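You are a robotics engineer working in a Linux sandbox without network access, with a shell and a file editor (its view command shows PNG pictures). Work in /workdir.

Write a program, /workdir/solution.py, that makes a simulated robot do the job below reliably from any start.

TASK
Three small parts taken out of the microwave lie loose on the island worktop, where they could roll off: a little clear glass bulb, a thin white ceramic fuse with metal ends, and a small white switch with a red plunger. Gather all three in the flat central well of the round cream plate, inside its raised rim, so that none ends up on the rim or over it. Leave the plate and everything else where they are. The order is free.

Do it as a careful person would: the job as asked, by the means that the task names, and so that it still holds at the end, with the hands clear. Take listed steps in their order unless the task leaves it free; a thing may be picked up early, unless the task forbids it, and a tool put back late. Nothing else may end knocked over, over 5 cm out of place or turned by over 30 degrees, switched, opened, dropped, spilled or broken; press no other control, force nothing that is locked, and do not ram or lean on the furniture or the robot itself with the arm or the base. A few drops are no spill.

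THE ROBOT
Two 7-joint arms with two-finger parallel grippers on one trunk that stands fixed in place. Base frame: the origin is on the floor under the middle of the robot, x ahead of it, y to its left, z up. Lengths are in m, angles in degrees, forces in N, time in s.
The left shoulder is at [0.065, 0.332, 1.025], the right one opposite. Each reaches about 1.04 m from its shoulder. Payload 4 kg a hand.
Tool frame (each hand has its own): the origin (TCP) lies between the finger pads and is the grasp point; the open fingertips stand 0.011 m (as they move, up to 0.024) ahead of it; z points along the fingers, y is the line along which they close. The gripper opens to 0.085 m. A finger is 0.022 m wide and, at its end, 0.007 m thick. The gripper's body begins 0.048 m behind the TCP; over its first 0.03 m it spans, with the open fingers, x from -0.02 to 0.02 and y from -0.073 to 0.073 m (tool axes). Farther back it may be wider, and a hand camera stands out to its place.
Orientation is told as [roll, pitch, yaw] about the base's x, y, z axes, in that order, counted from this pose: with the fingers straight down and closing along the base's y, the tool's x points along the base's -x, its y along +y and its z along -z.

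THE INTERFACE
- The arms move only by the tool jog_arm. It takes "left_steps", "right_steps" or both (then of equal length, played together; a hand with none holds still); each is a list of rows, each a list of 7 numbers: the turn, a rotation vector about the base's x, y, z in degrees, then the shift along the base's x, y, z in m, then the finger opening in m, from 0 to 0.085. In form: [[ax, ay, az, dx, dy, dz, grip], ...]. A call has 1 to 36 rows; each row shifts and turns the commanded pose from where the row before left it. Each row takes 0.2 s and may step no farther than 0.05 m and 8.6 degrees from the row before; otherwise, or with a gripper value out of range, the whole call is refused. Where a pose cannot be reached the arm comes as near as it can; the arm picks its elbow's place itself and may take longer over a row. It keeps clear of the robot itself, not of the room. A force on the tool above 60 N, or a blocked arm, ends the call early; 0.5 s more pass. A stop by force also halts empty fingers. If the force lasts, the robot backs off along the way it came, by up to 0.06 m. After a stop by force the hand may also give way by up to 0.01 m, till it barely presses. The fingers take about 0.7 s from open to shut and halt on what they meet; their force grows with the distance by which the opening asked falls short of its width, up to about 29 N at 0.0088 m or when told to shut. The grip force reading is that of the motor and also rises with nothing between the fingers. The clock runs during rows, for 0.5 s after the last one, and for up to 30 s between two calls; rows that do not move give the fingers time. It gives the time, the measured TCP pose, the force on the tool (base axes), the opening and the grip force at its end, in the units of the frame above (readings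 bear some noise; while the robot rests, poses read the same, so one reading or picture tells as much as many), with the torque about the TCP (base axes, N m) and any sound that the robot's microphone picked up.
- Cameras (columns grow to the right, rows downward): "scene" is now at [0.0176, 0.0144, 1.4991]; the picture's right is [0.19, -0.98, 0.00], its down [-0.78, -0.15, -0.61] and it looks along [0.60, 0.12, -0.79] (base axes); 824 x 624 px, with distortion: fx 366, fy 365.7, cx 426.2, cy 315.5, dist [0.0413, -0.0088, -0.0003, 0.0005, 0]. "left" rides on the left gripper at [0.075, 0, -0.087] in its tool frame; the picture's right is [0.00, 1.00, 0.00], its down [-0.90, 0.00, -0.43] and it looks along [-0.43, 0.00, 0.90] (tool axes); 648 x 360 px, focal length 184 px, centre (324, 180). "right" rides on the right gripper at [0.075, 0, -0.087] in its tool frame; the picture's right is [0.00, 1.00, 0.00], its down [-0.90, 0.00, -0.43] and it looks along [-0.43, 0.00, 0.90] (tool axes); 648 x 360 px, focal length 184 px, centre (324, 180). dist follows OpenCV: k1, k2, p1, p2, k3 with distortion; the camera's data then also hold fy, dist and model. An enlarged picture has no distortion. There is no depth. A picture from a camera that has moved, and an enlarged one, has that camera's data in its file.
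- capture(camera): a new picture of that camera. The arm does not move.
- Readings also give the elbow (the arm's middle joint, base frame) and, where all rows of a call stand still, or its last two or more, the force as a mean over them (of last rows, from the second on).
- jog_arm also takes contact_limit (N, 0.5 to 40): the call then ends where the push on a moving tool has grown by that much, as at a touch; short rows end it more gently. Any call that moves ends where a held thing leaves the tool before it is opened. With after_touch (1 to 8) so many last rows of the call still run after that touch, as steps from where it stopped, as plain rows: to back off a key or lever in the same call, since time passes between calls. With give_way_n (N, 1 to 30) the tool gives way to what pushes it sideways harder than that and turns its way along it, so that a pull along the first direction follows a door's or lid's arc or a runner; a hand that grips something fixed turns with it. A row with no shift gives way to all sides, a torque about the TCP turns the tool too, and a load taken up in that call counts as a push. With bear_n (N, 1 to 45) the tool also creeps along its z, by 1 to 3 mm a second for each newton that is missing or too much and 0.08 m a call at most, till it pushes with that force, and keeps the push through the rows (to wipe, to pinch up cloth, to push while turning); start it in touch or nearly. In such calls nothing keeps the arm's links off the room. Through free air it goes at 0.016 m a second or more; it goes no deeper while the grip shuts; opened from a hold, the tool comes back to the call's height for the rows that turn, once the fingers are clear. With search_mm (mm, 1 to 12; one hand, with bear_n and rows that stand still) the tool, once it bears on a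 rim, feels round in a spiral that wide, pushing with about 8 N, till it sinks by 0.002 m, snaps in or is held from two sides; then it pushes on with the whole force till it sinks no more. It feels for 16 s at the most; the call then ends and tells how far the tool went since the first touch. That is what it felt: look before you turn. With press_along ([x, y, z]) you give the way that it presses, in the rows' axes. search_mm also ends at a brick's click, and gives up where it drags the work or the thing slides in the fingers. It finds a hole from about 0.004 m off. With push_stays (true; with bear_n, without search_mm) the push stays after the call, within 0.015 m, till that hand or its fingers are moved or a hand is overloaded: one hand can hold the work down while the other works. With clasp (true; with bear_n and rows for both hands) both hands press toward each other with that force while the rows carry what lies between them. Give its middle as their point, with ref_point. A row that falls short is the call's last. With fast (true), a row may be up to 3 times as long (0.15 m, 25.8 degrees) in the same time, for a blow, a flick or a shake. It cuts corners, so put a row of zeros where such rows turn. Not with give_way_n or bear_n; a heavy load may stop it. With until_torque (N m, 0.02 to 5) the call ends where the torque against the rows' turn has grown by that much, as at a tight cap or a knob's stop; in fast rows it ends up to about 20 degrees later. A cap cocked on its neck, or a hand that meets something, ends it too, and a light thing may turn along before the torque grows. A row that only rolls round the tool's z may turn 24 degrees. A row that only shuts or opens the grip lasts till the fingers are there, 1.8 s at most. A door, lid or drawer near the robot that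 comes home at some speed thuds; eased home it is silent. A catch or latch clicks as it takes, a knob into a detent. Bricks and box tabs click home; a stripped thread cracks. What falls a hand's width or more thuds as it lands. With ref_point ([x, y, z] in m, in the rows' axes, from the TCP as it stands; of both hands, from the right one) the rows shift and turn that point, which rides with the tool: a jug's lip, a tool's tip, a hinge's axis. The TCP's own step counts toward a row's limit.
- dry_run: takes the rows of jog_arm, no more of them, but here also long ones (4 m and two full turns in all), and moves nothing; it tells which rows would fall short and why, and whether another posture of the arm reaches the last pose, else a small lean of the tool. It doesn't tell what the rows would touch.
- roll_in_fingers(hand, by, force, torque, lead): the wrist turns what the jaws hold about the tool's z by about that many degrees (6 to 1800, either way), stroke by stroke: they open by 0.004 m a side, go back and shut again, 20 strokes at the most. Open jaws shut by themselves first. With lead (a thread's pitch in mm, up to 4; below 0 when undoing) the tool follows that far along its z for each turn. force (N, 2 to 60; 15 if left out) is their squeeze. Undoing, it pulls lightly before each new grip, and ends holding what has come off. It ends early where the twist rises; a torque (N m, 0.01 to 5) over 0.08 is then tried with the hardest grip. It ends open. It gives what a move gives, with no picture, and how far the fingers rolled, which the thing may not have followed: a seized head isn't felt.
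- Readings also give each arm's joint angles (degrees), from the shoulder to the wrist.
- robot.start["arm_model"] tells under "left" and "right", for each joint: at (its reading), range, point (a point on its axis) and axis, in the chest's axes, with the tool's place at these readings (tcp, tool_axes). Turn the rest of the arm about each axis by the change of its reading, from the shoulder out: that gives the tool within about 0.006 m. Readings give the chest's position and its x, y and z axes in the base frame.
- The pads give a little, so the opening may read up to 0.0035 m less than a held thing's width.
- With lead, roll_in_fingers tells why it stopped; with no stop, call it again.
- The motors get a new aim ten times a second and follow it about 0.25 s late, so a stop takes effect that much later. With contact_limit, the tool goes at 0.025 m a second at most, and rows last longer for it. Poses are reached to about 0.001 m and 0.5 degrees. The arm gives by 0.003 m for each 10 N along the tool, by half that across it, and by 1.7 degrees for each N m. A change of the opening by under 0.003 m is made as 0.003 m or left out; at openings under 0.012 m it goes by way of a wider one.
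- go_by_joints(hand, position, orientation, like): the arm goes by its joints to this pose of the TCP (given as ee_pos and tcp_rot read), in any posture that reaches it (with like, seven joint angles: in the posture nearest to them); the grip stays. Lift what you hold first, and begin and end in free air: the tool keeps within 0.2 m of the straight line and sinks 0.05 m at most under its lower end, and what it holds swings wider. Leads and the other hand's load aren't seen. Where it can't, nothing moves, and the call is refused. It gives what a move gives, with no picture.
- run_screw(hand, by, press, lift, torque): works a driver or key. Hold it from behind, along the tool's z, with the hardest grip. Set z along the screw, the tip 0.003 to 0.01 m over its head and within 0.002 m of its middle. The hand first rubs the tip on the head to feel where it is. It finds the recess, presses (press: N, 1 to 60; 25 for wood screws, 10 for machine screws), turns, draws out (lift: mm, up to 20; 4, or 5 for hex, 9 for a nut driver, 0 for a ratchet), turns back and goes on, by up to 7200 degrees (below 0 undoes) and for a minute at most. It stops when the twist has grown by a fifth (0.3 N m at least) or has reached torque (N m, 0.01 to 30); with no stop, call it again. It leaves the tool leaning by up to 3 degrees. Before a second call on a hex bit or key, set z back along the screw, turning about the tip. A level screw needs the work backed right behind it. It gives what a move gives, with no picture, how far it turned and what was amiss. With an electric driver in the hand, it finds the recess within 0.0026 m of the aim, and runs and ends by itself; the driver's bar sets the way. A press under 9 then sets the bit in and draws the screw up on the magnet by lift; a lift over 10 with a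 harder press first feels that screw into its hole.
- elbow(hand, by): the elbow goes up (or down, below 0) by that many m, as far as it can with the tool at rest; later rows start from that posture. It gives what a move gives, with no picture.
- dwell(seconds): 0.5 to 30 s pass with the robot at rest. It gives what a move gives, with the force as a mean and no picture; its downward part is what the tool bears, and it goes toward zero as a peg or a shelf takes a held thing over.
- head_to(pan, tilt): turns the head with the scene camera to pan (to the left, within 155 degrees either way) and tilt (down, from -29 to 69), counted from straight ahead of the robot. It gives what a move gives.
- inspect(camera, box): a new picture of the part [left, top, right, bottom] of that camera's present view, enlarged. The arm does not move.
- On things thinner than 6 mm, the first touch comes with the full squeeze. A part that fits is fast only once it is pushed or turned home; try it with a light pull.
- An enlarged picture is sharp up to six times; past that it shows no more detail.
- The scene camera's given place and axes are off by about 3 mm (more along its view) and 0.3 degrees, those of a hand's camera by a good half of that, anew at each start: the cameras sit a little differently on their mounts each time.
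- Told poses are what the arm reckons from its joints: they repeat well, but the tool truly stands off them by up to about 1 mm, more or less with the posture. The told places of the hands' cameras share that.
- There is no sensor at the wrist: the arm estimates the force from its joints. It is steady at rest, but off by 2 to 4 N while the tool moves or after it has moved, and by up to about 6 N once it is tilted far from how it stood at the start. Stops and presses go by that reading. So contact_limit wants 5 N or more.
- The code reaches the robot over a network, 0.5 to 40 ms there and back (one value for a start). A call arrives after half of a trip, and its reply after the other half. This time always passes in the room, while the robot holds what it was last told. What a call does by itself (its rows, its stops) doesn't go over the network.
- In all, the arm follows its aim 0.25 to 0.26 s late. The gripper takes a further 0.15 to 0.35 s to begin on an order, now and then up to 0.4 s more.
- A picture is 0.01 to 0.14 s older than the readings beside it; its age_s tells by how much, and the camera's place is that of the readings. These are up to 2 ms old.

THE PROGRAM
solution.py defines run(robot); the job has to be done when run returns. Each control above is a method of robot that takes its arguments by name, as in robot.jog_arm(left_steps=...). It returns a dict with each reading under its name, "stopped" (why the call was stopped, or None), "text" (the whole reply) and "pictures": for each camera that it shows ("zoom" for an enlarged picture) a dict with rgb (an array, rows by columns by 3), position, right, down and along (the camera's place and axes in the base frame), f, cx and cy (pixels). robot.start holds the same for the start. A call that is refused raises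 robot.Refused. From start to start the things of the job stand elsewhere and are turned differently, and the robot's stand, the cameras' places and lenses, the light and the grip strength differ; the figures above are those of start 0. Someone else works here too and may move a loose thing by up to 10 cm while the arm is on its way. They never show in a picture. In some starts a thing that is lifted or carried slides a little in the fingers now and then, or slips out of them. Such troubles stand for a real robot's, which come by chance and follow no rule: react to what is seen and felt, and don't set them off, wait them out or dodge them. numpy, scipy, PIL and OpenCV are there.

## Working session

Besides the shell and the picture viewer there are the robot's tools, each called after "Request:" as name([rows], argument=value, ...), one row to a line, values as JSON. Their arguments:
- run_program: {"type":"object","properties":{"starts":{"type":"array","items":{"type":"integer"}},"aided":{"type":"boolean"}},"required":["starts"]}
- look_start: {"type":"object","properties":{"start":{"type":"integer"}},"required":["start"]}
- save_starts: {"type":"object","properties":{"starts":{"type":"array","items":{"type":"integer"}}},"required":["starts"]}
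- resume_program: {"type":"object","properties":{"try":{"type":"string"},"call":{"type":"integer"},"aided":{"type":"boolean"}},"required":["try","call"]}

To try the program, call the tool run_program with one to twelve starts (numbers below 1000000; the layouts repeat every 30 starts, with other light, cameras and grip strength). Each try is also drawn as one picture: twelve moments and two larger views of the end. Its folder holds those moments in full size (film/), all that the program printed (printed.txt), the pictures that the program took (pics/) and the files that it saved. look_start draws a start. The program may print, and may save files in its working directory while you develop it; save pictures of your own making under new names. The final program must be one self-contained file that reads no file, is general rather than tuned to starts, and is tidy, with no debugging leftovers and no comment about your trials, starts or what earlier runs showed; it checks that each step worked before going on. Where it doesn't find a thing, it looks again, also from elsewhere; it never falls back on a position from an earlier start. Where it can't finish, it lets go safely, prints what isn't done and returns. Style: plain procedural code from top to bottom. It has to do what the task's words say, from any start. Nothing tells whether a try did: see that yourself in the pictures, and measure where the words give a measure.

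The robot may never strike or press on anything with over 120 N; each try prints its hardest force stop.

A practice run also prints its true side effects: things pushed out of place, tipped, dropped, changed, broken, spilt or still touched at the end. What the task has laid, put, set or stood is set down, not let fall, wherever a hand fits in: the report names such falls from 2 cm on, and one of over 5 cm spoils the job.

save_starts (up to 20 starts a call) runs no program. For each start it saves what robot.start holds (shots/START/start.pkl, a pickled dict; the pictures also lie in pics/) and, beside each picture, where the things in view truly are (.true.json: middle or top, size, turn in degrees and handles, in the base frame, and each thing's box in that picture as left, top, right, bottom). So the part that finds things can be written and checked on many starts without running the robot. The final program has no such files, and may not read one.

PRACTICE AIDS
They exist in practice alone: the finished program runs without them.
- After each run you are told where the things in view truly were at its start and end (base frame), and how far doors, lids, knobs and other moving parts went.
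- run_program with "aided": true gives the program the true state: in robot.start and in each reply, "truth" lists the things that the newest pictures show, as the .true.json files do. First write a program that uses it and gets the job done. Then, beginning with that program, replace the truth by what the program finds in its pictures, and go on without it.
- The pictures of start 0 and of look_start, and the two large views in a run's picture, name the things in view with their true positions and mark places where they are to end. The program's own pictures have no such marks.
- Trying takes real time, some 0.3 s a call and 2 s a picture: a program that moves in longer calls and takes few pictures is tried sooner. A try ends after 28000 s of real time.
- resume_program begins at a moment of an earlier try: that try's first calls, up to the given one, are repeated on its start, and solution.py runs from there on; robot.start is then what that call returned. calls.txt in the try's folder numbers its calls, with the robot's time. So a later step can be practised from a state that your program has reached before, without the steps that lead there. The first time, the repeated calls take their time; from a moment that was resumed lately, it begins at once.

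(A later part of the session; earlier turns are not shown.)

```bash
cd /workdir; ls; cat build.sh; wc -l src/*.py; cat src/10_models.py src/20_vision.py
```

```text
__pycache__
build.sh
dev
pics
runs
shots
solution.py
src
start0
summ.py
#!/bin/bash
cd /workdir
if [ "$1" = final ]; then cat src/[1-8]*.py | grep -v '# DEV$' > solution.py; else cat src/*.py > solution.py; fi
python3 -m py_compile solution.py
   77 src/10_models.py
  241 src/20_vision.py
  102 src/30_survey.py
  168 src/40_plan.py
  328 src/50_act.py
   35 src/90_dev.py
  951 total
"""Gather the bulb, the fuse and the switch in the well of the plate.

The head camera finds the plate and the parts.  Each part is measured again by a hand camera,
gripped, carried low and set down by touch.  The worktop is surveyed anew after every move, until
all three parts are seen inside the well.
"""
import itertools

import cv2
import numpy as np
from scipy import ndimage
from scipy.spatial import cKDTree
from scipy.spatial.transform import Rotation

MM = 0.001
UP = np.array([0.0, 0.0, 1.0])
WORKTOP = 0.915
PLATE_RADIUS, WELL_RADIUS = 0.0995, 0.0585
RIM_HEIGHT, WELL_HEIGHT = 0.020, 0.006
SURE = 0.55  # the least score at which a part counts as seen


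# ---------------------------------------------------------------- shapes of the parts

def turn(axis, degrees):
    """Rotation matrix about 'x', 'y' or 'z'."""
    return Rotation.from_euler(axis, degrees, degrees=True).as_matrix()


def lattice(xs, ys, zs):
    """All points with these coordinates (given in mm, returned in m)."""
    return np.array(list(itertools.product(xs, ys, zs)), float) * MM


def rod(*sections):
    """Corner points of a round solid along x, from its (x, radius) sections in mm."""
    angles = np.radians(np.arange(0, 360, 20))
    return np.array([[x, r * np.cos(a), r * np.sin(a)] for x, r in sections for a in angles]) * MM


# Each solid is (look, corner points, side of the part's main body that it sits on).
# The first solid of a part is the one that shows best and by which the part is spotted.
SOLIDS = {
    "switch": [("red", lattice((-6, 2), (-16, -5), (0, 6)), (0, -1, 0)),
               ("white", lattice((-18, 10), (-5, 5), (-8, 8)), (0, 0, 0)),
               ("brass", lattice((10, 18), (-2.4, 2.4), (3.6, 4.4)), (1, 0, 0.01)),
               ("brass", lattice((10, 18), (-2.4, 2.4), (-4.4, -3.6)), (1, 0, -0.01))],
    "fuse": [("white", rod((-9.8, 3.0), (9.8, 3.0)), (0, 0, 0)),
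             ("metal", rod((9.8, 3.15), (16, 3.15)), (1, 0, 0)),
             ("metal", rod((-16, 3.15), (-9.8, 3.15)), (-1, 0, 0))],
    "bulb": [("brass", rod((-26, 8.5), (-12, 8.5)), (0, 0, 0)),
             ("wire", rod((-8, 2.5), (10, 2.5)), (1, 0, 0)),
             ("glass", rod((-12, 8.5), (-7, 11), (16, 11), (22, 8), (26, 1)), (1, 0, 0))],
}
CORNERS = {name: np.vstack([solid[1] for solid in solids]) for name, solids in SOLIDS.items()}

# The ways in which each part can lie, the likeliest first.
RESTS = {
    "switch": [turn("x", roll) for roll in (0, 180, -90, 40, 150)],
    "fuse": [np.eye(3)],
    "bulb": [turn("y", -90), turn("y", -7)],
}


def ground(xy, plate):
    """Height of the worktop or of the plate under these places."""
    if plate is None:
        return np.full(np.shape(xy)[:-1], WORKTOP)
    radius = np.linalg.norm(xy - plate, axis=-1)
    return WORKTOP + np.interp(radius, [WELL_RADIUS, PLATE_RADIUS], [WELL_HEIGHT, RIM_HEIGHT], right=0)


def placed(points, part):
    """Points of a part's own frame in the base frame."""
    return points @ part["axes"].T + part["centre"]


# ---------------------------------------------------------------- pictures

def project(view, points):
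    """Pixels at which points of the base frame appear."""
    offset = np.asarray(points) - view["position"]
    depth = np.maximum(offset @ view["along"], 1e-3)
    x, y = offset @ view["right"] / depth, offset @ view["down"] / depth
    if "dist" in view:
        square = np.minimum(x * x + y * y, 3.0)
        bend = 1 + view["dist"][0] * square + view["dist"][1] * square ** 2
        x, y = x * bend, y * bend
    return np.stack([view["f"] * x + view["cx"], view["f"] * y + view["cy"]], -1)


def at_height(view, pixels, z):
    """Where the rays through pixels of an undistorted picture reach the height z."""
    x, y = np.moveaxis((np.asarray(pixels) - [view["cx"], view["cy"]]) / view["f"], -1, 0)
    rays = view["along"] + x[..., None] * view["right"] + y[..., None] * view["down"]
    return view["position"] + rays * ((z - view["position"][2]) / np.minimum(rays[..., 2:], -0.05))


def resample(view, points):
    """The colours seen at a grid of points, black where the picture ends."""
    pixels = project(view, points).astype(np.float32)
    return cv2.remap(view["rgb"], pixels[..., 0], pixels[..., 1], cv2.INTER_LINEAR)


def log_colours(rgb, blur):
    return cv2.GaussianBlur(np.log(rgb.astype(np.float32) + 8), (0, 0), blur)


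def ramp(values, low, high):
    return np.clip((values - low) / (high - low), 0, 1)


def looks(rgb):
    """For each pixel, how much it has each look, judged against the cream ground around it."""
    colours = log_colours(rgb, 0.7)
    coarse = colours[::3, ::3].reshape(-1, 3)
    cream = (coarse.mean(1) > np.percentile(coarse.mean(1), 85) - 0.5) & (np.ptp(coarse, axis=1) < 0.8)
    r, g, b = cv2.split(colours - np.median(coarse[cream] if cream.any() else coarse, axis=0))
    light, yellow = (r + g + b) / 3, (r + g) / 2 - b
    red = ramp(r - g, 0.35, 0.65)
    brass = ramp(yellow, 0.16, 0.34) * ramp(r - g, 0.4, 0.25) * ramp(light, -1.7, -1.3)
    plain = ramp(np.abs(r - g), 0.3, 0.18) * ramp(yellow, 0.3, 0.16) * ramp(yellow, -0.7, -0.5)
    detail = cv2.GaussianBlur(np.abs(light - cv2.GaussianBlur(light, (0, 0), 1.3)), (0, 0), 1.5)
    sharp = ramp(detail - np.median(detail), 0.006, 0.022)
    thin = cv2.morphologyEx(light, cv2.MORPH_BLACKHAT, np.ones((5, 5)))
    return {"red": red,
            "brass": brass,
            "white": ramp(yellow, 0.04, -0.08) * ramp(light, -0.9, -0.5) * plain,
            "metal": (ramp(light, 0.0, -0.25) * ramp(light, -1.6, -1.2) + sharp) / 2 * plain,
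            "wire": cv2.dilate(ramp(thin, 0.12, 0.25), np.ones((17, 17))) * ramp(light, -1.2, -0.8),
            "sharp": sharp,
            "bare": ramp(light, -1.0, -0.7) * (1 - sharp) * plain}


def edge_field(rgb, blur, faint):
    """Edge direction as (cos, sin) of twice its angle; the length falls to 0 for faint edges."""
    colours = log_colours(rgb, blur)
    gx, gy = (cv2.Sobel(colours, cv2.CV_32F, *order, scale=1 / 8) for order in ((1, 0), (0, 1)))
    xx, yy, xy = (gx * gx).mean(-1), (gy * gy).mean(-1), (gx * gy).mean(-1)
    return np.dstack([xx - yy, 2 * xy]) / (xx + yy + faint ** 2)[..., None]


def close_up(picture, point, size=300, pitch=0.35 * MM):
    """The part of a picture around a point, at a fixed scale, with its looks and edges."""
    distance = np.linalg.norm(point - picture["position"])
    along = (point - picture["position"]) / distance
    right = np.cross(picture["down"], along)
    right /= np.linalg.norm(right)
    down = np.cross(along, right)
    steps = (np.arange(size) - size / 2) * pitch
    rgb = resample(picture, point + steps[None, :, None] * right + steps[:, None, None] * down)
    edges = edge_field(rgb, 1.0, 0.015)
    return {"position": picture["position"], "right": right, "down": down, "along": along, "rgb": rgb,
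            "f": distance / pitch, "cx": size / 2, "cy": size / 2, "looks": looks(rgb),
            "edges": cv2.GaussianBlur(edges, (0, 0), 0.8), "soft edges": cv2.GaussianBlur(edges, (0, 0), 2.5)}


# ---------------------------------------------------------------- finding the parts

def outline_points(polygon):
    """Evenly spaced points on a convex polygon, with their outward normals."""
    sides = np.roll(polygon, -1, axis=0) - polygon
    lengths = np.hypot(*sides.T) + 1e-9
    ends = np.cumsum(lengths)
    at = np.arange(1.0, ends[-1], 2.0)
    side = np.searchsorted(ends, at)
    along = sides[side] / lengths[side, None]
    return polygon[side] + along * (at - ends[side] + lengths[side])[:, None], along[:, ::-1] * [1, -1]


def pixel_values(image, points):
    column, row = np.clip(np.rint(points).astype(int), 0, len(image) - 1).T
    return image[row, column]


def draw(view, part):
    """A picture of the numbers of the part's solids (0 is none), and the outline of each solid."""
    solids = SOLIDS[part["name"]]
    toward = (view["position"] - part["centre"]) @ part["axes"]
    labels = np.zeros(view["rgb"].shape[:2], np.uint8)
    polygons = [cv2.convexHull(project(view, placed(s[1], part)).astype(np.float32))[:, 0] for s in solids]
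    see_through = {"glass": -2.0, "wire": -1.5}
    for i in np.argsort([see_through.get(look, toward @ side) for look, _, side in solids]):
        cv2.fillConvexPoly(labels, np.rint(polygons[i] * 16).astype(np.int32), int(i) + 1, shift=4)
    return labels, polygons


def match(view, part, edges):
    """How well a pose explains a close-up: by outline, by each look and by bare ground around it."""
    labels, polygons = draw(view, part)
    sums = {"outline": np.array([0.0, 1.0]), "bare": np.array([0.0, 1.0])}
    for i, (look, _, _) in enumerate(SOLIDS[part["name"]]):
        points, normals = outline_points(polygons[i])
        shown = pixel_values(labels, points - 1.2 * normals) == i + 1
        points, normals = points[shown], normals[shown]
        if look != "wire" and len(points):
            where = points.astype(np.float32)[None]
            field = cv2.remap(view[edges], where[..., 0], where[..., 1], cv2.INTER_LINEAR)[0]
            agreement = field[:, 0] * (2 * normals[:, 0] ** 2 - 1) + field[:, 1] * 2 * normals.prod(1)
            sums["outline"] += np.array([agreement.sum(), len(points)]) * (0.3 if look == "glass" else 1.0)
            around = points + 9 * normals
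            around = around[pixel_values(labels, around) == 0]
            sums["bare"] += pixel_values(view["looks"]["bare"], around).sum(), len(around)
        if look != "glass":
            mask = cv2.compare(labels, i + 1, cv2.CMP_EQ)
            area = cv2.countNonZero(mask)
            value = cv2.mean(view["looks"][look], mask)[0]
            if look in ("red", "brass") and len(points):
                value -= pixel_values(view["looks"][look], points + 4 * normals).mean()
            sums[look] = sums.get(look, 0) + np.array([value * area + 10, area + 40])
    return {key: total / count for key, (total, count) in sums.items()}


def rate(view, part, edges="edges"):
    """One number for the match, from about 0 (nothing there) to 1; every kind of evidence counts."""
    values = match(view, part, edges)
    outline = values.pop("outline")
    if part["name"] == "switch":
        values["brass"] = 0.4 + 0.6 * values["brass"]
    rest = np.exp(np.mean(np.log(np.maximum(list(values.values()), 0.02))))
    return np.sqrt(max(outline, 0.01) * rest)


def lay(name, rest, x, y, yaw, plate):
    """A part lying on the worktop or the plate in one of its ways."""
    xy = np.array([x, y])
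    axes = turn("z", yaw) @ RESTS[name][rest]
    if plate is not None and WELL_RADIUS < np.linalg.norm(xy - plate) < PLATE_RADIUS:
        outward = np.append(xy - plate, 0) / np.linalg.norm(xy - plate)
        slope = np.arctan2(RIM_HEIGHT - WELL_HEIGHT, PLATE_RADIUS - WELL_RADIUS)
        axes = Rotation.from_rotvec(np.cross(outward, UP) * slope).as_matrix() @ axes
    foot = (CORNERS[name] @ RESTS[name][rest][2]).min()
    return {"name": name, "rest": rest, "yaw": yaw, "axes": axes,
            "centre": np.array([x, y, ground(xy, plate) - foot])}


def climb(rating, start, steps, rounds):
    """Raise rating(values) by trying steps in each value and halving them."""
    best, values, steps = rating(start), np.array(start, float), np.array(steps, float)
    for _ in range(rounds):
        for _ in range(6):
            before = best
            for change in np.vstack([np.diag(steps), -np.diag(steps)]):
                tried = rating(values + change)
                if tried > best:
                    best, values = tried, values + change
            if best == before:
                break
        steps /= 2
    return best, values


def fit(picture, name, pixel, plate):
    """The best pose of a part whose first solid shows at this pixel, with its score."""
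    spot = at_height(picture, pixel, WORKTOP + 6 * MM)
    spot = at_height(picture, pixel, ground(spot[:2], plate) + 6 * MM)
    view = close_up(picture, spot)
    mark = SOLIDS[name][0][1].mean(0)

    def posed(rest, values):
        x, y, yaw = values
        offset = turn("z", yaw) @ RESTS[name][rest] @ mark
        return lay(name, rest, x - offset[0], y - offset[1], yaw, plate)

    def rough(rest, values):
        return rate(view, posed(rest, values), "soft edges")

    guesses = []
    for rest in range(len(RESTS[name])):
        z = placed(mark, posed(rest, [*spot[:2], 0]))[2]
        under = at_height(picture, pixel, z)[:2]
        for yaw in range(0, {("bulb", 0): 1, ("fuse", 0): 180}.get((name, rest), 360), 15):
            seen = cv2.moments(cv2.compare(draw(view, posed(rest, [*under, yaw]))[0], 1, cv2.CMP_EQ))
            if seen["m00"] > 0:
                middle = at_height(view, np.array([seen["m10"], seen["m01"]]) / seen["m00"], z)[:2]
                values = [*(2 * under - middle), yaw]
                guesses.append((rough(rest, values), rest, values))
    guesses.sort(key=lambda guess: -guess[0])
    best = {"score": 0.0}
    for score, rest, values in guesses[:5]:
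        if score < guesses[0][0] - 0.15:
            break
        score, values = climb(lambda v: rough(rest, v), values, [2 * MM, 2 * MM, 7], 2)
        if score < 0.3:
            continue
        score, values = climb(lambda v: rate(view, posed(rest, v)), values, [0.5 * MM, 0.5 * MM, 2], 3)
        score -= 0.02 * (rest > 0)
        if score > best["score"]:
            best = dict(posed(rest, values), score=score)
    if "name" in best:
        best["match"] = match(view, best, "edges")
    return best


def spots(picture, maps, name):
    """Pixels at which the first solid of a part might be: small patches of its look on bare ground."""
    if name == "fuse":
        middle = at_height(picture, np.array(picture["rgb"].shape[1::-1]) / 2, WORKTOP)
        per_mm = picture["f"] * MM / ((middle - picture["position"]) @ picture["along"])
        detail = cv2.GaussianBlur(maps["sharp"], (0, 0), 7 * per_mm)
        body = cv2.GaussianBlur(maps["white"] * (1 - 0.5 * maps["sharp"]), (0, 0), 2.5 * per_mm) * detail
        rows, columns = np.nonzero((body == ndimage.maximum_filter(body, int(12 * per_mm))) & (body > 0.025))
        pixels = np.column_stack([columns, rows])[np.argsort(-body[rows, columns])].astype(float)
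    else:
        look, smallest, largest = ("red", 15, 260) if name == "switch" else ("brass", 90, 600)
        mask = (cv2.blur(maps[look], (5, 5)) > 0.5).astype(np.uint8)
        _, _, stats, pixels = cv2.connectedComponentsWithStats(mask)
        offsets = at_height(picture, pixels, WORKTOP + 6 * MM) - picture["position"]
        depths = offsets @ picture["along"]
        areas = stats[:, cv2.CC_STAT_AREA] * depths ** 3 / np.linalg.norm(offsets, axis=1) / (picture["f"] * MM) ** 2
        pixels = pixels[(areas > smallest) & (areas < largest)]
    angles = np.radians(np.arange(0, 360, 10))
    ring = 0.024 * np.column_stack([np.cos(angles), np.sin(angles), 0 * angles])
    u, v = np.moveaxis(project(picture, at_height(picture, pixels, WORKTOP)[:, None] + ring), -1, 0)
    bare = ndimage.map_coordinates(maps["bare"], [v, u], order=0).mean(1)
    return pixels[bare > (0.5 if name == "fuse" else 0.35)][:8]
```

```bash
cd /workdir; cat src/30_survey.py src/40_plan.py
```

```text
def find_part(pictures, name, plate, near=None, within=np.inf):
    """The best sight of a part in these pictures, or None."""
    best = {"score": SURE}
    for picture in pictures:
        if "looks" not in picture:
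            picture["looks"] = looks(picture["rgb"])
        for pixel in spots(picture, picture["looks"], name):
            if near is None or np.linalg.norm(at_height(picture, pixel, near[2]) - near) < within:
                best = max(best, fit(picture, name, pixel, plate), key=lambda part: part["score"])
    return best if "name" in best else None


# ---------------------------------------------------------------- finding the plate and the clutter

def level_grid(low, high, pitch, z):
    """A grid of points at one height; its rows follow x and its columns y."""
    x, y = np.meshgrid(np.arange(low[0], high[0], pitch), np.arange(low[1], high[1], pitch), indexing="ij")
    return np.dstack([x, y, np.full_like(x, z)])


def from_above(pictures, images, grid):
    """Images that belong to the pictures, joined on a level grid, and where the grid was seen."""
    joined = np.zeros(grid.shape[:2] + images[0].shape[2:], images[0].dtype)
    inset = np.zeros(grid.shape[:2])
    for picture, image in zip(pictures, images):
        pixels = project(picture, grid).astype(np.float32)
        margin = np.minimum(pixels, np.array(image.shape[1::-1]) - 1 - pixels).min(-1)
        better = margin > inset
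        joined[better] = cv2.remap(image, pixels[..., 0], pixels[..., 1], cv2.INTER_LINEAR)[better]
        inset[better] = margin[better]
    return joined, inset > 0


def find_plate(pictures, low, high):
    """The middle of the plate, by the circle of its rim, or None."""
    pitch = 1.25 * MM
    grid = level_grid(low, high, pitch, WORKTOP + RIM_HEIGHT)
    rgb, seen = from_above(pictures, [cv2.GaussianBlur(p["rgb"], (0, 0), 0.8) for p in pictures], grid)
    edges = edge_field(rgb, 0.8, 0.012) * ndimage.binary_erosion(seen, iterations=4)[..., None]
    half = int(PLATE_RADIUS / pitch) + 5
    rows, columns = np.mgrid[-half:half + 1, -half:half + 1]
    radius, angle = np.hypot(rows, columns) * pitch, np.arctan2(rows, columns)
    ring = np.exp(-0.5 * ((radius - PLATE_RADIUS) / (1.2 * MM)) ** 2)
    score = sum(cv2.filter2D(edges[..., i], -1, ring * wave(2 * angle) / ring.sum(), borderType=cv2.BORDER_CONSTANT)
                for i, wave in enumerate((np.cos, np.sin)))
    best = np.unravel_index(np.argmax(score), score.shape)
    note("plate score %.2f, other %.2f" % (score[best], score[np.linalg.norm(grid - grid[best], axis=-1) > 0.02].max()))  # DEV
    return grid[best][:2] if score[best] > 0.25 else None


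def upright_columns(places, heights):
    """Points that fill upright columns standing on the worktop."""
    return np.vstack([np.column_stack([places, WORKTOP + heights - drop])[heights > drop]
                      for drop in np.arange(0, 0.06, 5 * MM)])


def find_clutter(pictures, low, high, plate, parts):
    """Points filling the other things on the worktop, each taken to be about as tall as it is wide."""
    pitch = 2.5 * MM
    grid = level_grid(low, high, pitch, WORKTOP)
    bare, seen = from_above(pictures, [cv2.blur(p["looks"]["bare"], (5, 5)) for p in pictures], grid)
    taken = ((bare < 0.4) & seen).astype(np.uint8)
    for points in [plate_points(plate)] + [placed(CORNERS[name], part) for name, part in parts.items()]:
        behind = at_height(pictures[0], project(pictures[0], points), WORKTOP)
        cells = (np.vstack([points, behind])[:, :2] - low)[:, ::-1] / pitch
        hull = cv2.convexHull(np.rint(cells).astype(np.int32))
        cv2.fillConvexPoly(taken, hull, 0)
        cv2.polylines(taken, [hull], True, 0, 4)
    patches, _ = ndimage.label(cv2.morphologyEx(taken, cv2.MORPH_CLOSE, np.ones((3, 3))))
    sizes = np.bincount(patches.ravel())
    sizes[np.append(patches[:3], 0)] = 0  # what joins the near border lies below the worktop's edge
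    taken = ndimage.binary_fill_holes(sizes[patches] >= 10)
    widths = 2 * pitch * ndimage.maximum_filter(ndimage.distance_transform_edt(taken), 13)
    return upright_columns(grid[taken][:, :2], np.minimum(widths[taken], 0.035))


def plate_points(plate):
    """Points on the plate's rim, from the well outward."""
    angles = np.radians(np.arange(0, 360, 2.5))
    places = np.vstack([plate + radius * np.column_stack([np.cos(angles), np.sin(angles)])
                        for radius in np.linspace(WELL_RADIUS + 6 * MM, PLATE_RADIUS - 0.1 * MM, 9)])
    return np.column_stack([places, ground(places, plate)])


def body_points(part):
    """Points all over a part."""
    pairs = [(a + (b - a) * share) for _, corners, _ in SOLIDS[part["name"]]
             for a, b in itertools.combinations(corners[::len(corners) // 12 + 1], 2) for share in (0, 0.33, 0.67, 1)]
    return placed(np.unique(np.round(np.array(pairs) / (2 * MM)), axis=0) * 2 * MM, part)


def obstacles(scene, name):
    """Everything that the hand must keep clear of while it handles this part."""
    others = [body_points(part) for other, part in scene["parts"].items() if other != name]
    return cKDTree(np.vstack([scene["clutter"], plate_points(scene["plate"])] + others))


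def room_in_well(part, plate):
    """How far a part stays inside the edge of the well; below 0 it is on the rim or outside."""
    return WELL_RADIUS - np.linalg.norm(placed(CORNERS[part["name"]], part)[:, :2] - plate, axis=1).max()


# ---------------------------------------------------------------- planning grips and places

SHOULDERS = {"left": np.array([0.063, 0.332, 1.025]), "right": np.array([0.063, -0.332, 1.025])}
WRIST_TO_TCP, LONGEST_REACH = 0.31, 0.725
PAD_HALF_WIDTH, PAD_THICKNESS = 0.011, 0.007

# Each grip is (kind, closing axis, width, points that the pads should cover, cost).
GRIPS = {
    "switch": [("ends", (1, 0, 0), 0.036, lattice([0], (-2, 0, 2), (-4, 0, 4)), 0.0),
               ("beside the plunger", (0, 1, 0), 0.010, lattice(range(-17, 10, 2), [0], range(-7, 8, 2)), 0.5),
               ("sides", (0, 0, 1), 0.016, lattice(range(-16, 10, 4), (-4, 0, 4), [0]), 0.0)],
    "fuse": [("sides", (0, 1, 0), 0.0063, lattice(range(-9, 10), [0], [0]), 0.0),
             ("ends", (1, 0, 0), 0.032, lattice([0], (-1, 0, 1), (-1, 0, 1)), 0.8)],
    "bulb": [("sides", (0, 1, 0), 0.022, lattice(range(-6, 15, 2), [0], [0]), 0.0)],
}
PLUNGER = lattice(np.linspace(-6, 2, 5), [0], np.linspace(0, 6, 4))
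PLUNGER_GAP = 2.5 * MM

# Where each part should come to lie, from the middle of the plate.  The tall bulb goes last.
SLOTS = {"switch": (0.020, 0.018), "fuse": (-0.026, 0.012), "bulb": (0.0, -0.028)}


def tool_axes(heading, tilt):
    """The tool with its fingers tilted from straight down toward a heading, the camera on top."""
    return turn("z", heading) @ turn("y", -tilt) @ np.diag([1.0, -1.0, -1.0])


def wrap(degrees):
    return (degrees + 180) % 360 - 180


def bearing(hand, point):
    x, y, _ = point - SHOULDERS[hand]
    return np.degrees(np.arctan2(y, x))


def tip_reach(opening):
    """How far the fingertips stand ahead of the TCP; they swing on parallel links."""
    return np.sqrt(0.0571 ** 2 - (opening / 2 - 0.0049) ** 2) - 0.0322


def hand_points(opening):
    """Points on the fingers and the gripper's body, in the tool frame."""
    points = []
    for back in (0, 0.005, 0.01, 0.016, 0.024, 0.034, 0.045, 0.06, 0.08, 0.1):
        outer = min(0.073, opening / 2 + PAD_THICKNESS + 0.7 * max(0, back - 0.01))
        half = np.interp(back, [0.012, 0.016, 0.06, 0.08, 0.1], [PAD_HALF_WIDTH, 0.014, 0.02, 0.02, 0.04])
        points += [(x, side * y, tip_reach(opening) - back) for x in (-half, 0, half) for side in (-1, 1)
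                   for y in np.linspace(opening / 2, outer, 3)]
    return np.array(points)


def reach_cost(hand, position, heading, tilt):
    """The strain of working at a pose and just above it; infinite out of reach."""
    wrist = position + 0.045 * UP - WRIST_TO_TCP * tool_axes(heading, tilt)[:, 2]
    distance = np.linalg.norm(wrist - SHOULDERS[hand])
    twist = abs(wrap(heading - bearing(hand, position)))
    if not 0.36 < distance < LONGEST_REACH or twist > 110:
        return np.inf
    return 10 * max(0, distance - 0.68) + 0.003 * twist


def crowding(tree, points):
    """A cost that rises from 0 as the points come nearer than 14 mm to an obstacle."""
    gap = tree.query(points, distance_upper_bound=0.02)[0].min()
    return 5 * ramp(gap, 0.014, 0.0) ** 2


def seat_pads(part, grip, axes):
    """Where the middle of the pads' front edge should be on the part, and how good that hold is."""
    kind, _, _, contacts, _ = grip
    across, ahead = np.meshgrid(np.arange(-28, 28.1, 0.5) * MM, np.arange(-12, 22.1, 0.5) * MM)

    def depths(points):
        x, _, z = (points @ part["axes"].T @ axes).T
        return np.minimum(PAD_HALF_WIDTH - np.abs(x - across[..., None]), ahead[..., None] - z)

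    foot = placed(CORNERS[part["name"]], part)[:, 2].min()
    lowest = part["centre"][2] + (across - PAD_HALF_WIDTH) * axes[2, 0] + ahead * axes[2, 2]
    allowed = lowest > foot + {"fuse": 0.0, "switch": 2 * MM, "bulb": 4 * MM}[part["name"]]
    if kind == "beside the plunger":
        allowed &= depths(PLUNGER).max(-1) < -PLUNGER_GAP
    depth = depths(contacts)
    hold = 0.5 * ramp(depth.max(-1), 0, 6 * MM) + 0.5 * ramp(depth, 0, 6 * MM).mean(-1)
    best = np.unravel_index(np.argmax(np.where(allowed, hold - 0.1 * np.abs(across), -1)), hold.shape)
    return part["centre"] + across[best] * axes[:, 0] + ahead[best] * axes[:, 2], hold[best] * allowed[best]


def grip_headings(part, axis):
    """The headings at which the fingers close along this axis of the part."""
    if part["name"] == "bulb" and part["rest"] == 0:
        return range(-120, 121, 15)
    x, y, z = part["axes"] @ axis
    return [wrap(np.degrees(np.arctan2(y, x)) + side) for side in (-90, 90)] if abs(z) < 0.4 else []


def choose_grip(name, scene, failures, present=None):
    """The best way to take a part so that it can be set in the well at the same tilt, or None."""
    part, tree = scene["parts"][name], obstacles(scene, name)
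    slot = np.append(scene["plate"] + SLOTS[name], part["centre"][2] + WELL_HEIGHT)
    best = {"cost": np.inf}
    for grip, tilt in itertools.product(GRIPS[name], range(0, 66, 5)):
        kind, axis, width, _, cost = grip
        opening = width + 0.014
        for heading in grip_headings(part, axis):
            axes = tool_axes(heading, tilt)
            front, hold = seat_pads(part, grip, axes)
            position = front - tip_reach(width) * axes[:, 2]
            if hold < 0.12:
                continue
            shared = cost - 2 * hold + 0.012 * tilt + crowding(tree, hand_points(opening) @ axes.T + position)
            for hand in [present["hand"]] if present else SHOULDERS:
                outward = bearing(hand, slot)
                offset = turn("z", outward - heading) @ (position - part["centre"])
                total = (shared + reach_cost(hand, position, heading, tilt)
                         + reach_cost(hand, slot + offset + 0.01 * tool_axes(outward, 0)[:, 0], outward, tilt)
                         + 0.7 * failures.count((name, kind, hand)))
                if present:
                    total += 0.01 * (abs(wrap(heading - present["heading"])) + abs(tilt - present["tilt"]))
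                if total < best["cost"]:
                    best = {"cost": total, "hand": hand, "kind": kind, "width": width, "opening": opening,
                            "position": position, "heading": heading, "tilt": tilt, "hold": hold}
    return best if "hand" in best else None


def choose_place(held, grip, scene):
    """The TCP position and heading that set the held part in the well with most room, or None."""
    name, tree = held["name"], obstacles(scene, held["name"])
    corners, body = placed(CORNERS[name], held), body_points(held)
    points = np.vstack([hand_points(grip["width"] + 0.009), body])
    best = (np.inf, None, None)
    outward = bearing(grip["hand"], np.append(scene["plate"], WORKTOP))
    for heading in outward + np.arange(-75, 76, 15):
        axes = tool_axes(heading, grip["tilt"])
        middle = axes @ held["centre"]
        for x, y, _ in lattice(range(-36, 37, 6), range(-36, 37, 6), [0]):
            room = WELL_RADIUS - np.hypot(*((corners @ axes.T - middle)[:, :2] + [x, y]).T).max()
            position = np.append(scene["plate"] + [x, y] - middle[:2],
                                 WORKTOP + WELL_HEIGHT - (corners @ axes[2]).min())
            cost = 5 * ramp(room, 0.016, 0.0) ** 2 + 20 * np.linalg.norm(np.subtract(SLOTS[name], [x, y]))
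            if room > 4 * MM and cost < best[0]:
                cost += reach_cost(grip["hand"], position, heading, grip["tilt"])
                cost += crowding(tree, points @ axes.T + position)
                if cost < best[0]:
                    best = (cost, position, heading)
    return best[1:] if np.isfinite(best[0]) else None


def choose_route(held, grip, start, goal, heading, scene):
    """Waypoints (position, heading) for a low carry that keeps clear of everything known."""
    tree = obstacles(scene, held["name"])
    points = np.vstack([hand_points(grip["width"]), body_points(held)])
    foot = (placed(CORNERS[held["name"]], held) @ tool_axes(0, grip["tilt"])[2]).min()
    aside = np.cross(UP, goal - start) / (np.linalg.norm(goal - start) + 1e-6)
    halfway = grip["heading"] + wrap(heading - grip["heading"]) / 2
    routes = []
    for height, swerve in itertools.product((0.034, 0.044, 0.075), (0, 0.04, -0.04, 0.08, -0.08)):
        first, last = (np.append(end[:2], WORKTOP + height - foot) for end in (start, goal))
        route = [(first, grip["heading"]), ((first + last) / 2 + swerve * aside, halfway), (last, heading)]
        swept = [points @ tool_axes(a[1] + share * wrap(b[1] - a[1]), grip["tilt"]).T + a[0] + share * (b[0] - a[0])
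                 for a, b in zip(route, route[1:]) for share in np.linspace(0, 1, 20)]
        cost = crowding(tree, np.vstack(swept)) + 20 * height + 4 * abs(swerve) - 2 * swerve * aside[0]
        if swerve:
            cost += reach_cost(grip["hand"], route[1][0] - height * UP, halfway, grip["tilt"])
        routes.append((cost, route))
    return min(routes, key=lambda entry: entry[0])[1]
```

```bash
cd /workdir; cat src/50_act.py src/90_dev.py
```

```text
# ---------------------------------------------------------------- moving

DOWN_AXES = np.diag([-1.0, 1.0, -1.0])
LOOKING_OPENING = 0.07


def call(job, control, **arguments):
    """Use one of the robot's controls and keep its readings."""
    reply = getattr(job["robot"], control)(**arguments)
    job["readings"].update(reply)
    return reply


def measured_pose(job, hand):
    angles = Rotation.from_euler("xyz", job["readings"][hand + "_tcp_rot"], degrees=True)
    return np.array(job["readings"][hand + "_ee_pos"]), angles.as_matrix() @ DOWN_AXES


def turn_between(start, end):
    return Rotation.from_matrix(end @ start.T).as_rotvec(degrees=True)


def lean_of(axes):
    """Heading and tilt of the tool."""
    return np.degrees(np.arctan2(axes[0, 1], -axes[1, 1])), np.degrees(np.arctan2(axes[2, 0], -axes[2, 2]))


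def move(job, hand, position, heading, tilt, opening, speed=0.15, touch=None):
    """Go straight to a pose.  Tells "there", "touched" (with touch, a force in N) or "stopped"."""
    here, axes = measured_pose(job, hand)
    aim = job["aims"].pop(hand, None)
    if aim and np.linalg.norm(aim[0] - here) < 1.2 * MM and np.linalg.norm(turn_between(aim[1], axes)) < 0.8:
        here, axes = aim
    heading_now, tilt_now = lean_of(axes)
    swing, lean = wrap(heading - heading_now), tilt - tilt_now
    length = max(np.linalg.norm(position - here) / (0.2 * speed), np.hypot(swing, lean) / 5, 0.5)
    if touch:
        shares = np.linspace(0, 1, int(np.ceil(length)) + 1)[1:]
    else:
        shares = (1 - np.cos(np.linspace(0, np.pi, int(np.ceil(length)) + 2)[1:])) / 2
    rows = []
    for share, step in zip(shares, np.diff(shares, prepend=0)):
        following = tool_axes(heading_now + share * swing, tilt_now + share * lean)
        rows.append([*turn_between(axes, following), *(step * (position - here)), opening])
        axes = following
    guard = {"contact_limit": touch} if touch else {}
    for first in range(0, len(rows), 36):
        reply = call(job, "jog_arm", **{hand + "_steps": np.array(rows[first:first + 36]).tolist()}, **guard)
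        note("  move", hand, np.round(position, 4), "%.0f %.0f" % (heading, tilt), "err", np.round((measured_pose(job, hand)[0] - position) * 1000, 1), "J", np.round(reply[hand + "_joint angles"]), "F", reply[hand + "_contact_force"], "w", reply[hand + "_opening"], reply[hand + "_grip_force"], "t", reply["clock"], reply["stopped"], [k for k in reply if "reach" in k or "sound" in k or "heard" in k])  # DEV
        if reply["stopped"]:
            return "touched" if touch and "force on the tool" in reply["stopped"] else "stopped"
    here, reached = measured_pose(job, hand)
    if np.linalg.norm(here - position) > 4 * MM or np.linalg.norm(turn_between(reached, axes)) > 2.5:
        return "stopped"
    job["aims"][hand] = (position, axes)
    return "there"


def shift(job, hand, offset, opening, speed=0.08, touch=None):
    """Move the tool by an offset without turning it."""
    position, axes = job["aims"].get(hand) or measured_pose(job, hand)
    return move(job, hand, position + offset, *lean_of(axes), opening, speed, touch)


def set_fingers(job, hand, opening):
    """Open or shut the fingers, wait for them and tell the opening that they reach."""
    reply = call(job, "jog_arm", **{hand + "_steps": [[0, 0, 0, 0, 0, 0, opening]] * 4})
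    note("  fingers", opening, reply[hand + "_opening"], reply[hand + "_grip_force"], reply[hand + "_contact_force"], reply["stopped"])  # DEV
    return reply[hand + "_opening"]


def inward(hand, point):
    """The level direction from a point toward the shoulder."""
    return -tool_axes(bearing(hand, point), 0)[:, 0]


def park(job, hand):
    """Raise an empty hand and take it out of the head camera's view, with the elbow up."""
    side = 1 if hand == "left" else -1
    spot, heading = np.array([0.35, 0.6 * side, 1.17]), 43 * side
    position, _ = measured_pose(job, hand)
    opening = float(np.clip(job["readings"][hand + "_opening"], 0, 0.085))
    if np.linalg.norm(position - spot) < 0.01:
        return
    if position[2] < 1.11:
        shift(job, hand, (1.13 - position[2]) * (UP + 0.7 * inward(hand, position)), opening, 0.15)
    try:
        angles = Rotation.from_matrix(tool_axes(heading, 0) @ DOWN_AXES).as_euler("xyz", degrees=True)
        job["aims"].pop(hand, None)
        call(job, "go_by_joints", hand=hand, position=spot.tolist(), orientation=angles.tolist(),
             like=[-43, 12, 0, 70, 0, 98, 0])
    except job["robot"].Refused:
        note("go_by_joints refused")  # DEV
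        move(job, hand, spot, heading, 0, opening)


# ---------------------------------------------------------------- looking

def enlarge(job, camera, overview, points):
    """An enlarged picture that shows these points, or None if they are out of view."""
    pixels = project(overview, points)
    size = overview["rgb"].shape[1::-1]
    low, high = np.clip(pixels.min(0), 0, size), np.clip(pixels.max(0), 0, size)
    if min(high - low) < 20:
        return None
    return call(job, "inspect", camera=camera, box=[int(v) for v in (*low, *high)])["pictures"]["zoom"]


def survey(job, wide):
    """Look over the worktop with the head camera: the plate, the parts in sight and the clutter."""
    low, high = np.array([[0.42, -0.62], [1.16, 0.8]] if wide else [[0.46, -0.36], [1.1, 0.6]])
    call(job, "head_to", pan=4 if wide else 7, tilt=45 if wide else 42)
    overview = call(job, "capture", camera="scene")["pictures"]["scene"]
    counts, overlap = np.array([3, 6] if wide else [2, 4]), 0.06
    tile = (high - low + (counts - 1) * overlap) / counts
    pictures = []
    for index in itertools.product(*map(range, counts)):
        x, y = low + index * (tile - overlap)
        corners = list(itertools.product((x, x + tile[0]), (y, y + tile[1]), (WORKTOP, WORKTOP + 0.03)))
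        pictures.append(enlarge(job, "scene", overview, corners))
    pictures = [picture for picture in pictures if picture]
    plate = find_plate(pictures, low, high)
    if plate is None:
        return None
    parts = {name: find_part(pictures, name, plate) for name in SLOTS}
    parts = {name: part for name, part in parts.items() if part}
    scene = {"plate": plate, "parts": parts, "clutter": find_clutter(pictures, low, high, plate, parts)}
    note("survey plate", versus(job, "plate", plate), *["\n     " + versus(job, n, p) for n, p in parts.items()])  # DEV
    return scene


def fingertip_offset(job, hand, picture):
    """How far the hand camera sits from its told place, judged by where the fingertips show."""
    position, axes = measured_pose(job, hand)
    opening = job["readings"][hand + "_opening"]
    light = log_colours(picture["rgb"], 0.8).mean(-1)
    shifts = np.stack(np.meshgrid(np.arange(-22, 22.1, 0.5), np.arange(-22, 22.1, 0.5)), -1).reshape(-1, 1, 2)
    found = []
    for side in (-1, 1):
        pad = np.array([(x, side * (opening / 2 + y), tip_reach(opening) - z) for x in (-PAD_HALF_WIDTH, PAD_HALF_WIDTH)
                        for y in (0, PAD_THICKNESS) for z in (0, 0.03)]) @ axes.T + position
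        scale = (pad[4] - picture["position"]) @ picture["along"] / picture["f"]
        points, normals = outline_points(cv2.convexHull(project(picture, pad).astype(np.float32))[:, 0])
        tip = points[:, 1] < points[:, 1].min() + 4 * MM / scale
        outside, inside = (ndimage.map_coordinates(light, (points[tip] + step * normals[tip] + shifts).T[::-1], order=1)
                           for step in (1.2, -1.2))
        contrast = np.tanh((outside - inside) / 0.8).mean(0)
        note("    tip", side, np.round(shifts[contrast.argmax(), 0] * scale * 1000, 2), "%.2f" % contrast.max())  # DEV
        if contrast.max() < 0.25:
            return None
        found.append(shifts[contrast.argmax(), 0] * scale)
    return -np.mean(found, axis=0) if np.abs(found[0] - found[1]).max() < 2.5 * MM else None


def trued(job, hand, picture):
    """A hand camera's picture with the camera's place corrected."""
    right, down = job["camera offsets"][hand]
    return dict(picture, position=picture["position"] + right * picture["right"] + down * picture["down"])


def look_closely(job, hand, part, plate):
    """Measure a part with the hand camera from where the hand stands; None if it is not there."""
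    overview = call(job, "capture", camera=hand)["pictures"][hand]
    position, axes = measured_pose(job, hand)
    tips = lattice([11], (-50, 50), [16]) @ axes.T + position
    around = part["centre"] + lattice((-30, 30), (-30, 30), (-10, 20))
    picture = enlarge(job, hand, overview, np.vstack([tips, around]))
    offset = fingertip_offset(job, hand, picture)
    if offset is not None:
        job["camera offsets"][hand] = offset
    seen = find_part([trued(job, hand, picture)], part["name"], plate)
    note("close look", versus(job, part["name"], seen))  # DEV
    return seen


# ---------------------------------------------------------------- handling one part

def standoff(grip, distance):
    return grip["position"] - distance * tool_axes(grip["heading"], grip["tilt"])[:, 2]


def approach(job, name, scene):
    """Bring a hand just in front of a part, measured from there.  Gives the grip, or None."""
    grip = choose_grip(name, scene, job["failures"])
    if grip is None:
        return None
    hand = grip["hand"]
    above = standoff(grip, 0.05) + 0.07 * (UP + inward(hand, grip["position"]))
    outcome = move(job, hand, above, grip["heading"], grip["tilt"], LOOKING_OPENING, 0.15)
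    for _ in range(4):
        note("grip", {k: np.round(v, 4).tolist() if not isinstance(v, str) else v for k, v in grip.items()})  # DEV
        if outcome == "there":
            outcome = move(job, hand, standoff(grip, 0.05), grip["heading"], grip["tilt"], LOOKING_OPENING, 0.08)
        if outcome != "there":
            job["failures"].append((name, grip["kind"], hand))
            return None
        seen = look_closely(job, hand, scene["parts"][name], scene["plate"])
        if seen is None:
            return None
        error = (seen["centre"] - scene["parts"][name]["centre"]) * [1, 1, 0]
        if np.linalg.norm(error) < 0.016:  # the head camera's error, which the neighbours share
            scene["plate"], scene["clutter"] = scene["plate"] + error[:2], scene["clutter"] + error
            scene["parts"] = {other: dict(p, centre=p["centre"] + error) for other, p in scene["parts"].items()}
        scene["parts"][name] = seen
        former, grip = grip, choose_grip(name, scene, job["failures"], grip)
        if grip is None:
            return None
        change = np.linalg.norm(grip["position"] - former["position"])
        swing = abs(wrap(grip["heading"] - former["heading"])) + abs(grip["tilt"] - former["tilt"])
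        if change < 4 * MM and swing < 6:
            return grip
        if change > 0.02 or swing > 20:
            shift(job, hand, 0.04 * UP + 0.02 * inward(hand, grip["position"]), LOOKING_OPENING)
    return None


def holds(job, grip):
    """Whether the fingers stand as far apart as the part is wide."""
    return -0.0042 < job["readings"][grip["hand"] + "_opening"] - grip["width"] < 0.003


def squeeze(grip):
    return max(0.0, grip["width"] - 0.007)


def take(job, part, grip):
    """Close the fingers on a part.  Gives its pose in the tool frame, or None."""
    hand, lean = grip["hand"], (grip["heading"], grip["tilt"])
    set_fingers(job, hand, grip["opening"])
    outcome = move(job, hand, standoff(grip, 0.035), *lean, grip["opening"], 0.05)
    if outcome == "there" and part["name"] == "fuse":
        outcome = move(job, hand, grip["position"] + 3 * MM * UP, *lean, grip["opening"], 0.02, touch=8)
        if outcome == "there" and shift(job, hand, -7 * MM * UP, grip["opening"], 0.004, touch=5) == "stopped":
            outcome = "stopped"
    elif outcome == "there":
        outcome = move(job, hand, grip["position"], *lean, grip["opening"], 0.02, touch=8)
    if outcome == "there":
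        peek(job, hand)  # DEV
        set_fingers(job, hand, squeeze(grip))
        if holds(job, grip):
            position, axes = measured_pose(job, hand)
            position[2] = grip["position"][2]
            peek(job, hand)  # DEV
            return dict(part, centre=(part["centre"] - position) @ axes, axes=axes.T @ part["axes"])
    job["failures"].append((part["name"], grip["kind"], hand))
    let_go(job, grip)
    return None


def let_go(job, grip):
    """Open the fingers a little and draw them back along their length."""
    hand, opening = grip["hand"], grip["width"] + 0.009
    opening = max(opening, min(job["readings"][hand + "_opening"], 0.085))
    set_fingers(job, hand, opening)
    _, axes = measured_pose(job, hand)
    shift(job, hand, 1.5 * MM * UP, opening, 0.02)
    shift(job, hand, -0.055 * axes[:, 2], opening, 0.05)


def carry(job, held, grip, scene):
    """Carry the held part to just above its place in the well.  Gives the place, or None."""
    hand = grip["hand"]
    for _ in range(4):
        place = choose_place(held, grip, scene)
        if place is None:
            return None
        position, axes = measured_pose(job, hand)
        for point, heading in choose_route(held, dict(grip, heading=lean_of(axes)[0]), position, *place, scene):
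            if move(job, hand, point, heading, grip["tilt"], squeeze(grip), 0.09) != "there" or not holds(job, grip):
                return None
        picture = trued(job, hand, call(job, "capture", camera=hand)["pictures"][hand])
        plate = find_plate([picture], scene["plate"] - 0.24, scene["plate"] + 0.24)
        note("plate from hand", versus(job, "plate", plate))  # DEV
        peek(job, hand)  # DEV
        if plate is None:
            return None
        error = np.append(plate - scene["plate"], 0)
        for name, part in scene["parts"].items():
            if room_in_well(part, scene["plate"]) > 0:
                scene["parts"][name] = dict(part, centre=part["centre"] + error)
        scene["plate"] = plate
        if np.linalg.norm(error) < 0.016:
            return place[0] + error, place[1]
    return None


def lower(job, grip, lowest):
    """Lower the held part until it rests on something."""
    hand, heights = grip["hand"], []
    for speed, z in ((0.02, lowest + 6 * MM), (0.004, lowest - 4 * MM), (0.004, lowest - 4 * MM)):
        position, _ = measured_pose(job, hand)
        if position[2] > z:
            outcome = shift(job, hand, (z - position[2]) * UP, squeeze(grip), speed, touch=5)
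            if outcome == "stopped" or outcome == "touched" and measured_pose(job, hand)[0][2] < lowest + 1.5 * MM:
                return


def transfer(job, name, scene):
    """One go at taking a part and setting it in the well.  The hand ends empty."""
    grip = approach(job, name, scene)
    held = grip and take(job, scene["parts"][name], grip)
    if not held:
        return
    place = carry(job, held, grip, scene)
    if place:
        position, heading = place
        here, _ = measured_pose(job, grip["hand"])
        move(job, grip["hand"], np.append(position[:2], here[2]), heading, grip["tilt"], squeeze(grip), 0.05)
    if holds(job, grip):
        lower(job, grip, place[0][2] if place else grip["position"][2])
    peek(job, grip["hand"])  # DEV
    let_go(job, grip)
    peek(job, grip["hand"])  # DEV


def run(robot):
    job = {"robot": robot, "readings": dict(robot.start), "aims": {}, "failures": [],
           "camera offsets": {hand: np.zeros(2) for hand in SHOULDERS}}
    for _ in range(10):
        for hand in SHOULDERS:
            park(job, hand)
        scene = survey(job, False)
        left = [name for name in SLOTS
                if name in scene["parts"] and room_in_well(scene["parts"][name], scene["plate"]) < 3 * MM]
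        if not left:
            break
        transfer(job, left[0], scene)
    verdict(job)  # DEV


TRUE = {"bulb": "oven bulb", "fuse": "ceramic fuse", "switch": "white door switch", "plate": "side plate"}
LOG = []
def note(*a):
    LOG.append(" ".join(map(str, a))); open("log.txt", "w").write("\n".join(LOG) + "\n")
def truth(job, name):
    for t in job["readings"].get("truth") or []:
        if t["name"] == TRUE[name]: return t
def versus(job, name, part):
    t = truth(job, name)
    if part is None: return f"{name} NOT SEEN (true {t})"
    c = part if name == "plate" else part["centre"]
    s = f"{name} {np.round(c, 4)}"
    if name != "plate": s += " yaw %.0f rest %d score %.2f " % (part["yaw"], part["rest"], part["score"]) + " ".join("%s%.2f" % (k[:2], v) for k, v in sorted(part["match"].items()))
    if t:
        tc = np.array(t.get("centre", t.get("top"))); m = 180 if name == "fuse" else 360
        s += f" ERR {np.round((c - tc[:len(c)]) * 1000, 1)} tilt {t.get('tilt')}"
        if name in ("fuse", "switch"): s += " dyaw %.0f" % ((part["yaw"] - t["yaw"] + m / 2) % m - m / 2)
    return s
def peek(job, hand):
    if "truth" not in job["readings"]: return
    r = call(job, "inspect", camera=hand, box=[216, 160, 432, 280])
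    p, a = measured_pose(job, hand)
    note("  peek", [(n, t["centre"], np.round((t["centre"] - p) @ a * 1000, 1).tolist(), t["yaw"], t["tilt"]) for n in SLOTS for t in [truth(job, n)] if t and np.linalg.norm(t["centre"] - p) < 0.08])
def verdict(job):
    note("END t", job["readings"]["clock"], "failures", job["failures"])
_call = call
def call(job, control, **arguments):
    reply = _call(job, control, **arguments)
    for k, p in reply.get("pictures", {}).items():
        import json
        open("shots.jsonl", "a").write(json.dumps({"cam": arguments.get("camera"), "kind": k, "f": p["f"], "cx": p["cx"], "cy": p["cy"], "position": list(p["position"]), "truth": reply.get("truth"),
            "r": {q: v for q, v in job["readings"].items() if q.endswith(("ee_pos", "tcp_rot", "opening"))}}) + "\n")
    return reply
```

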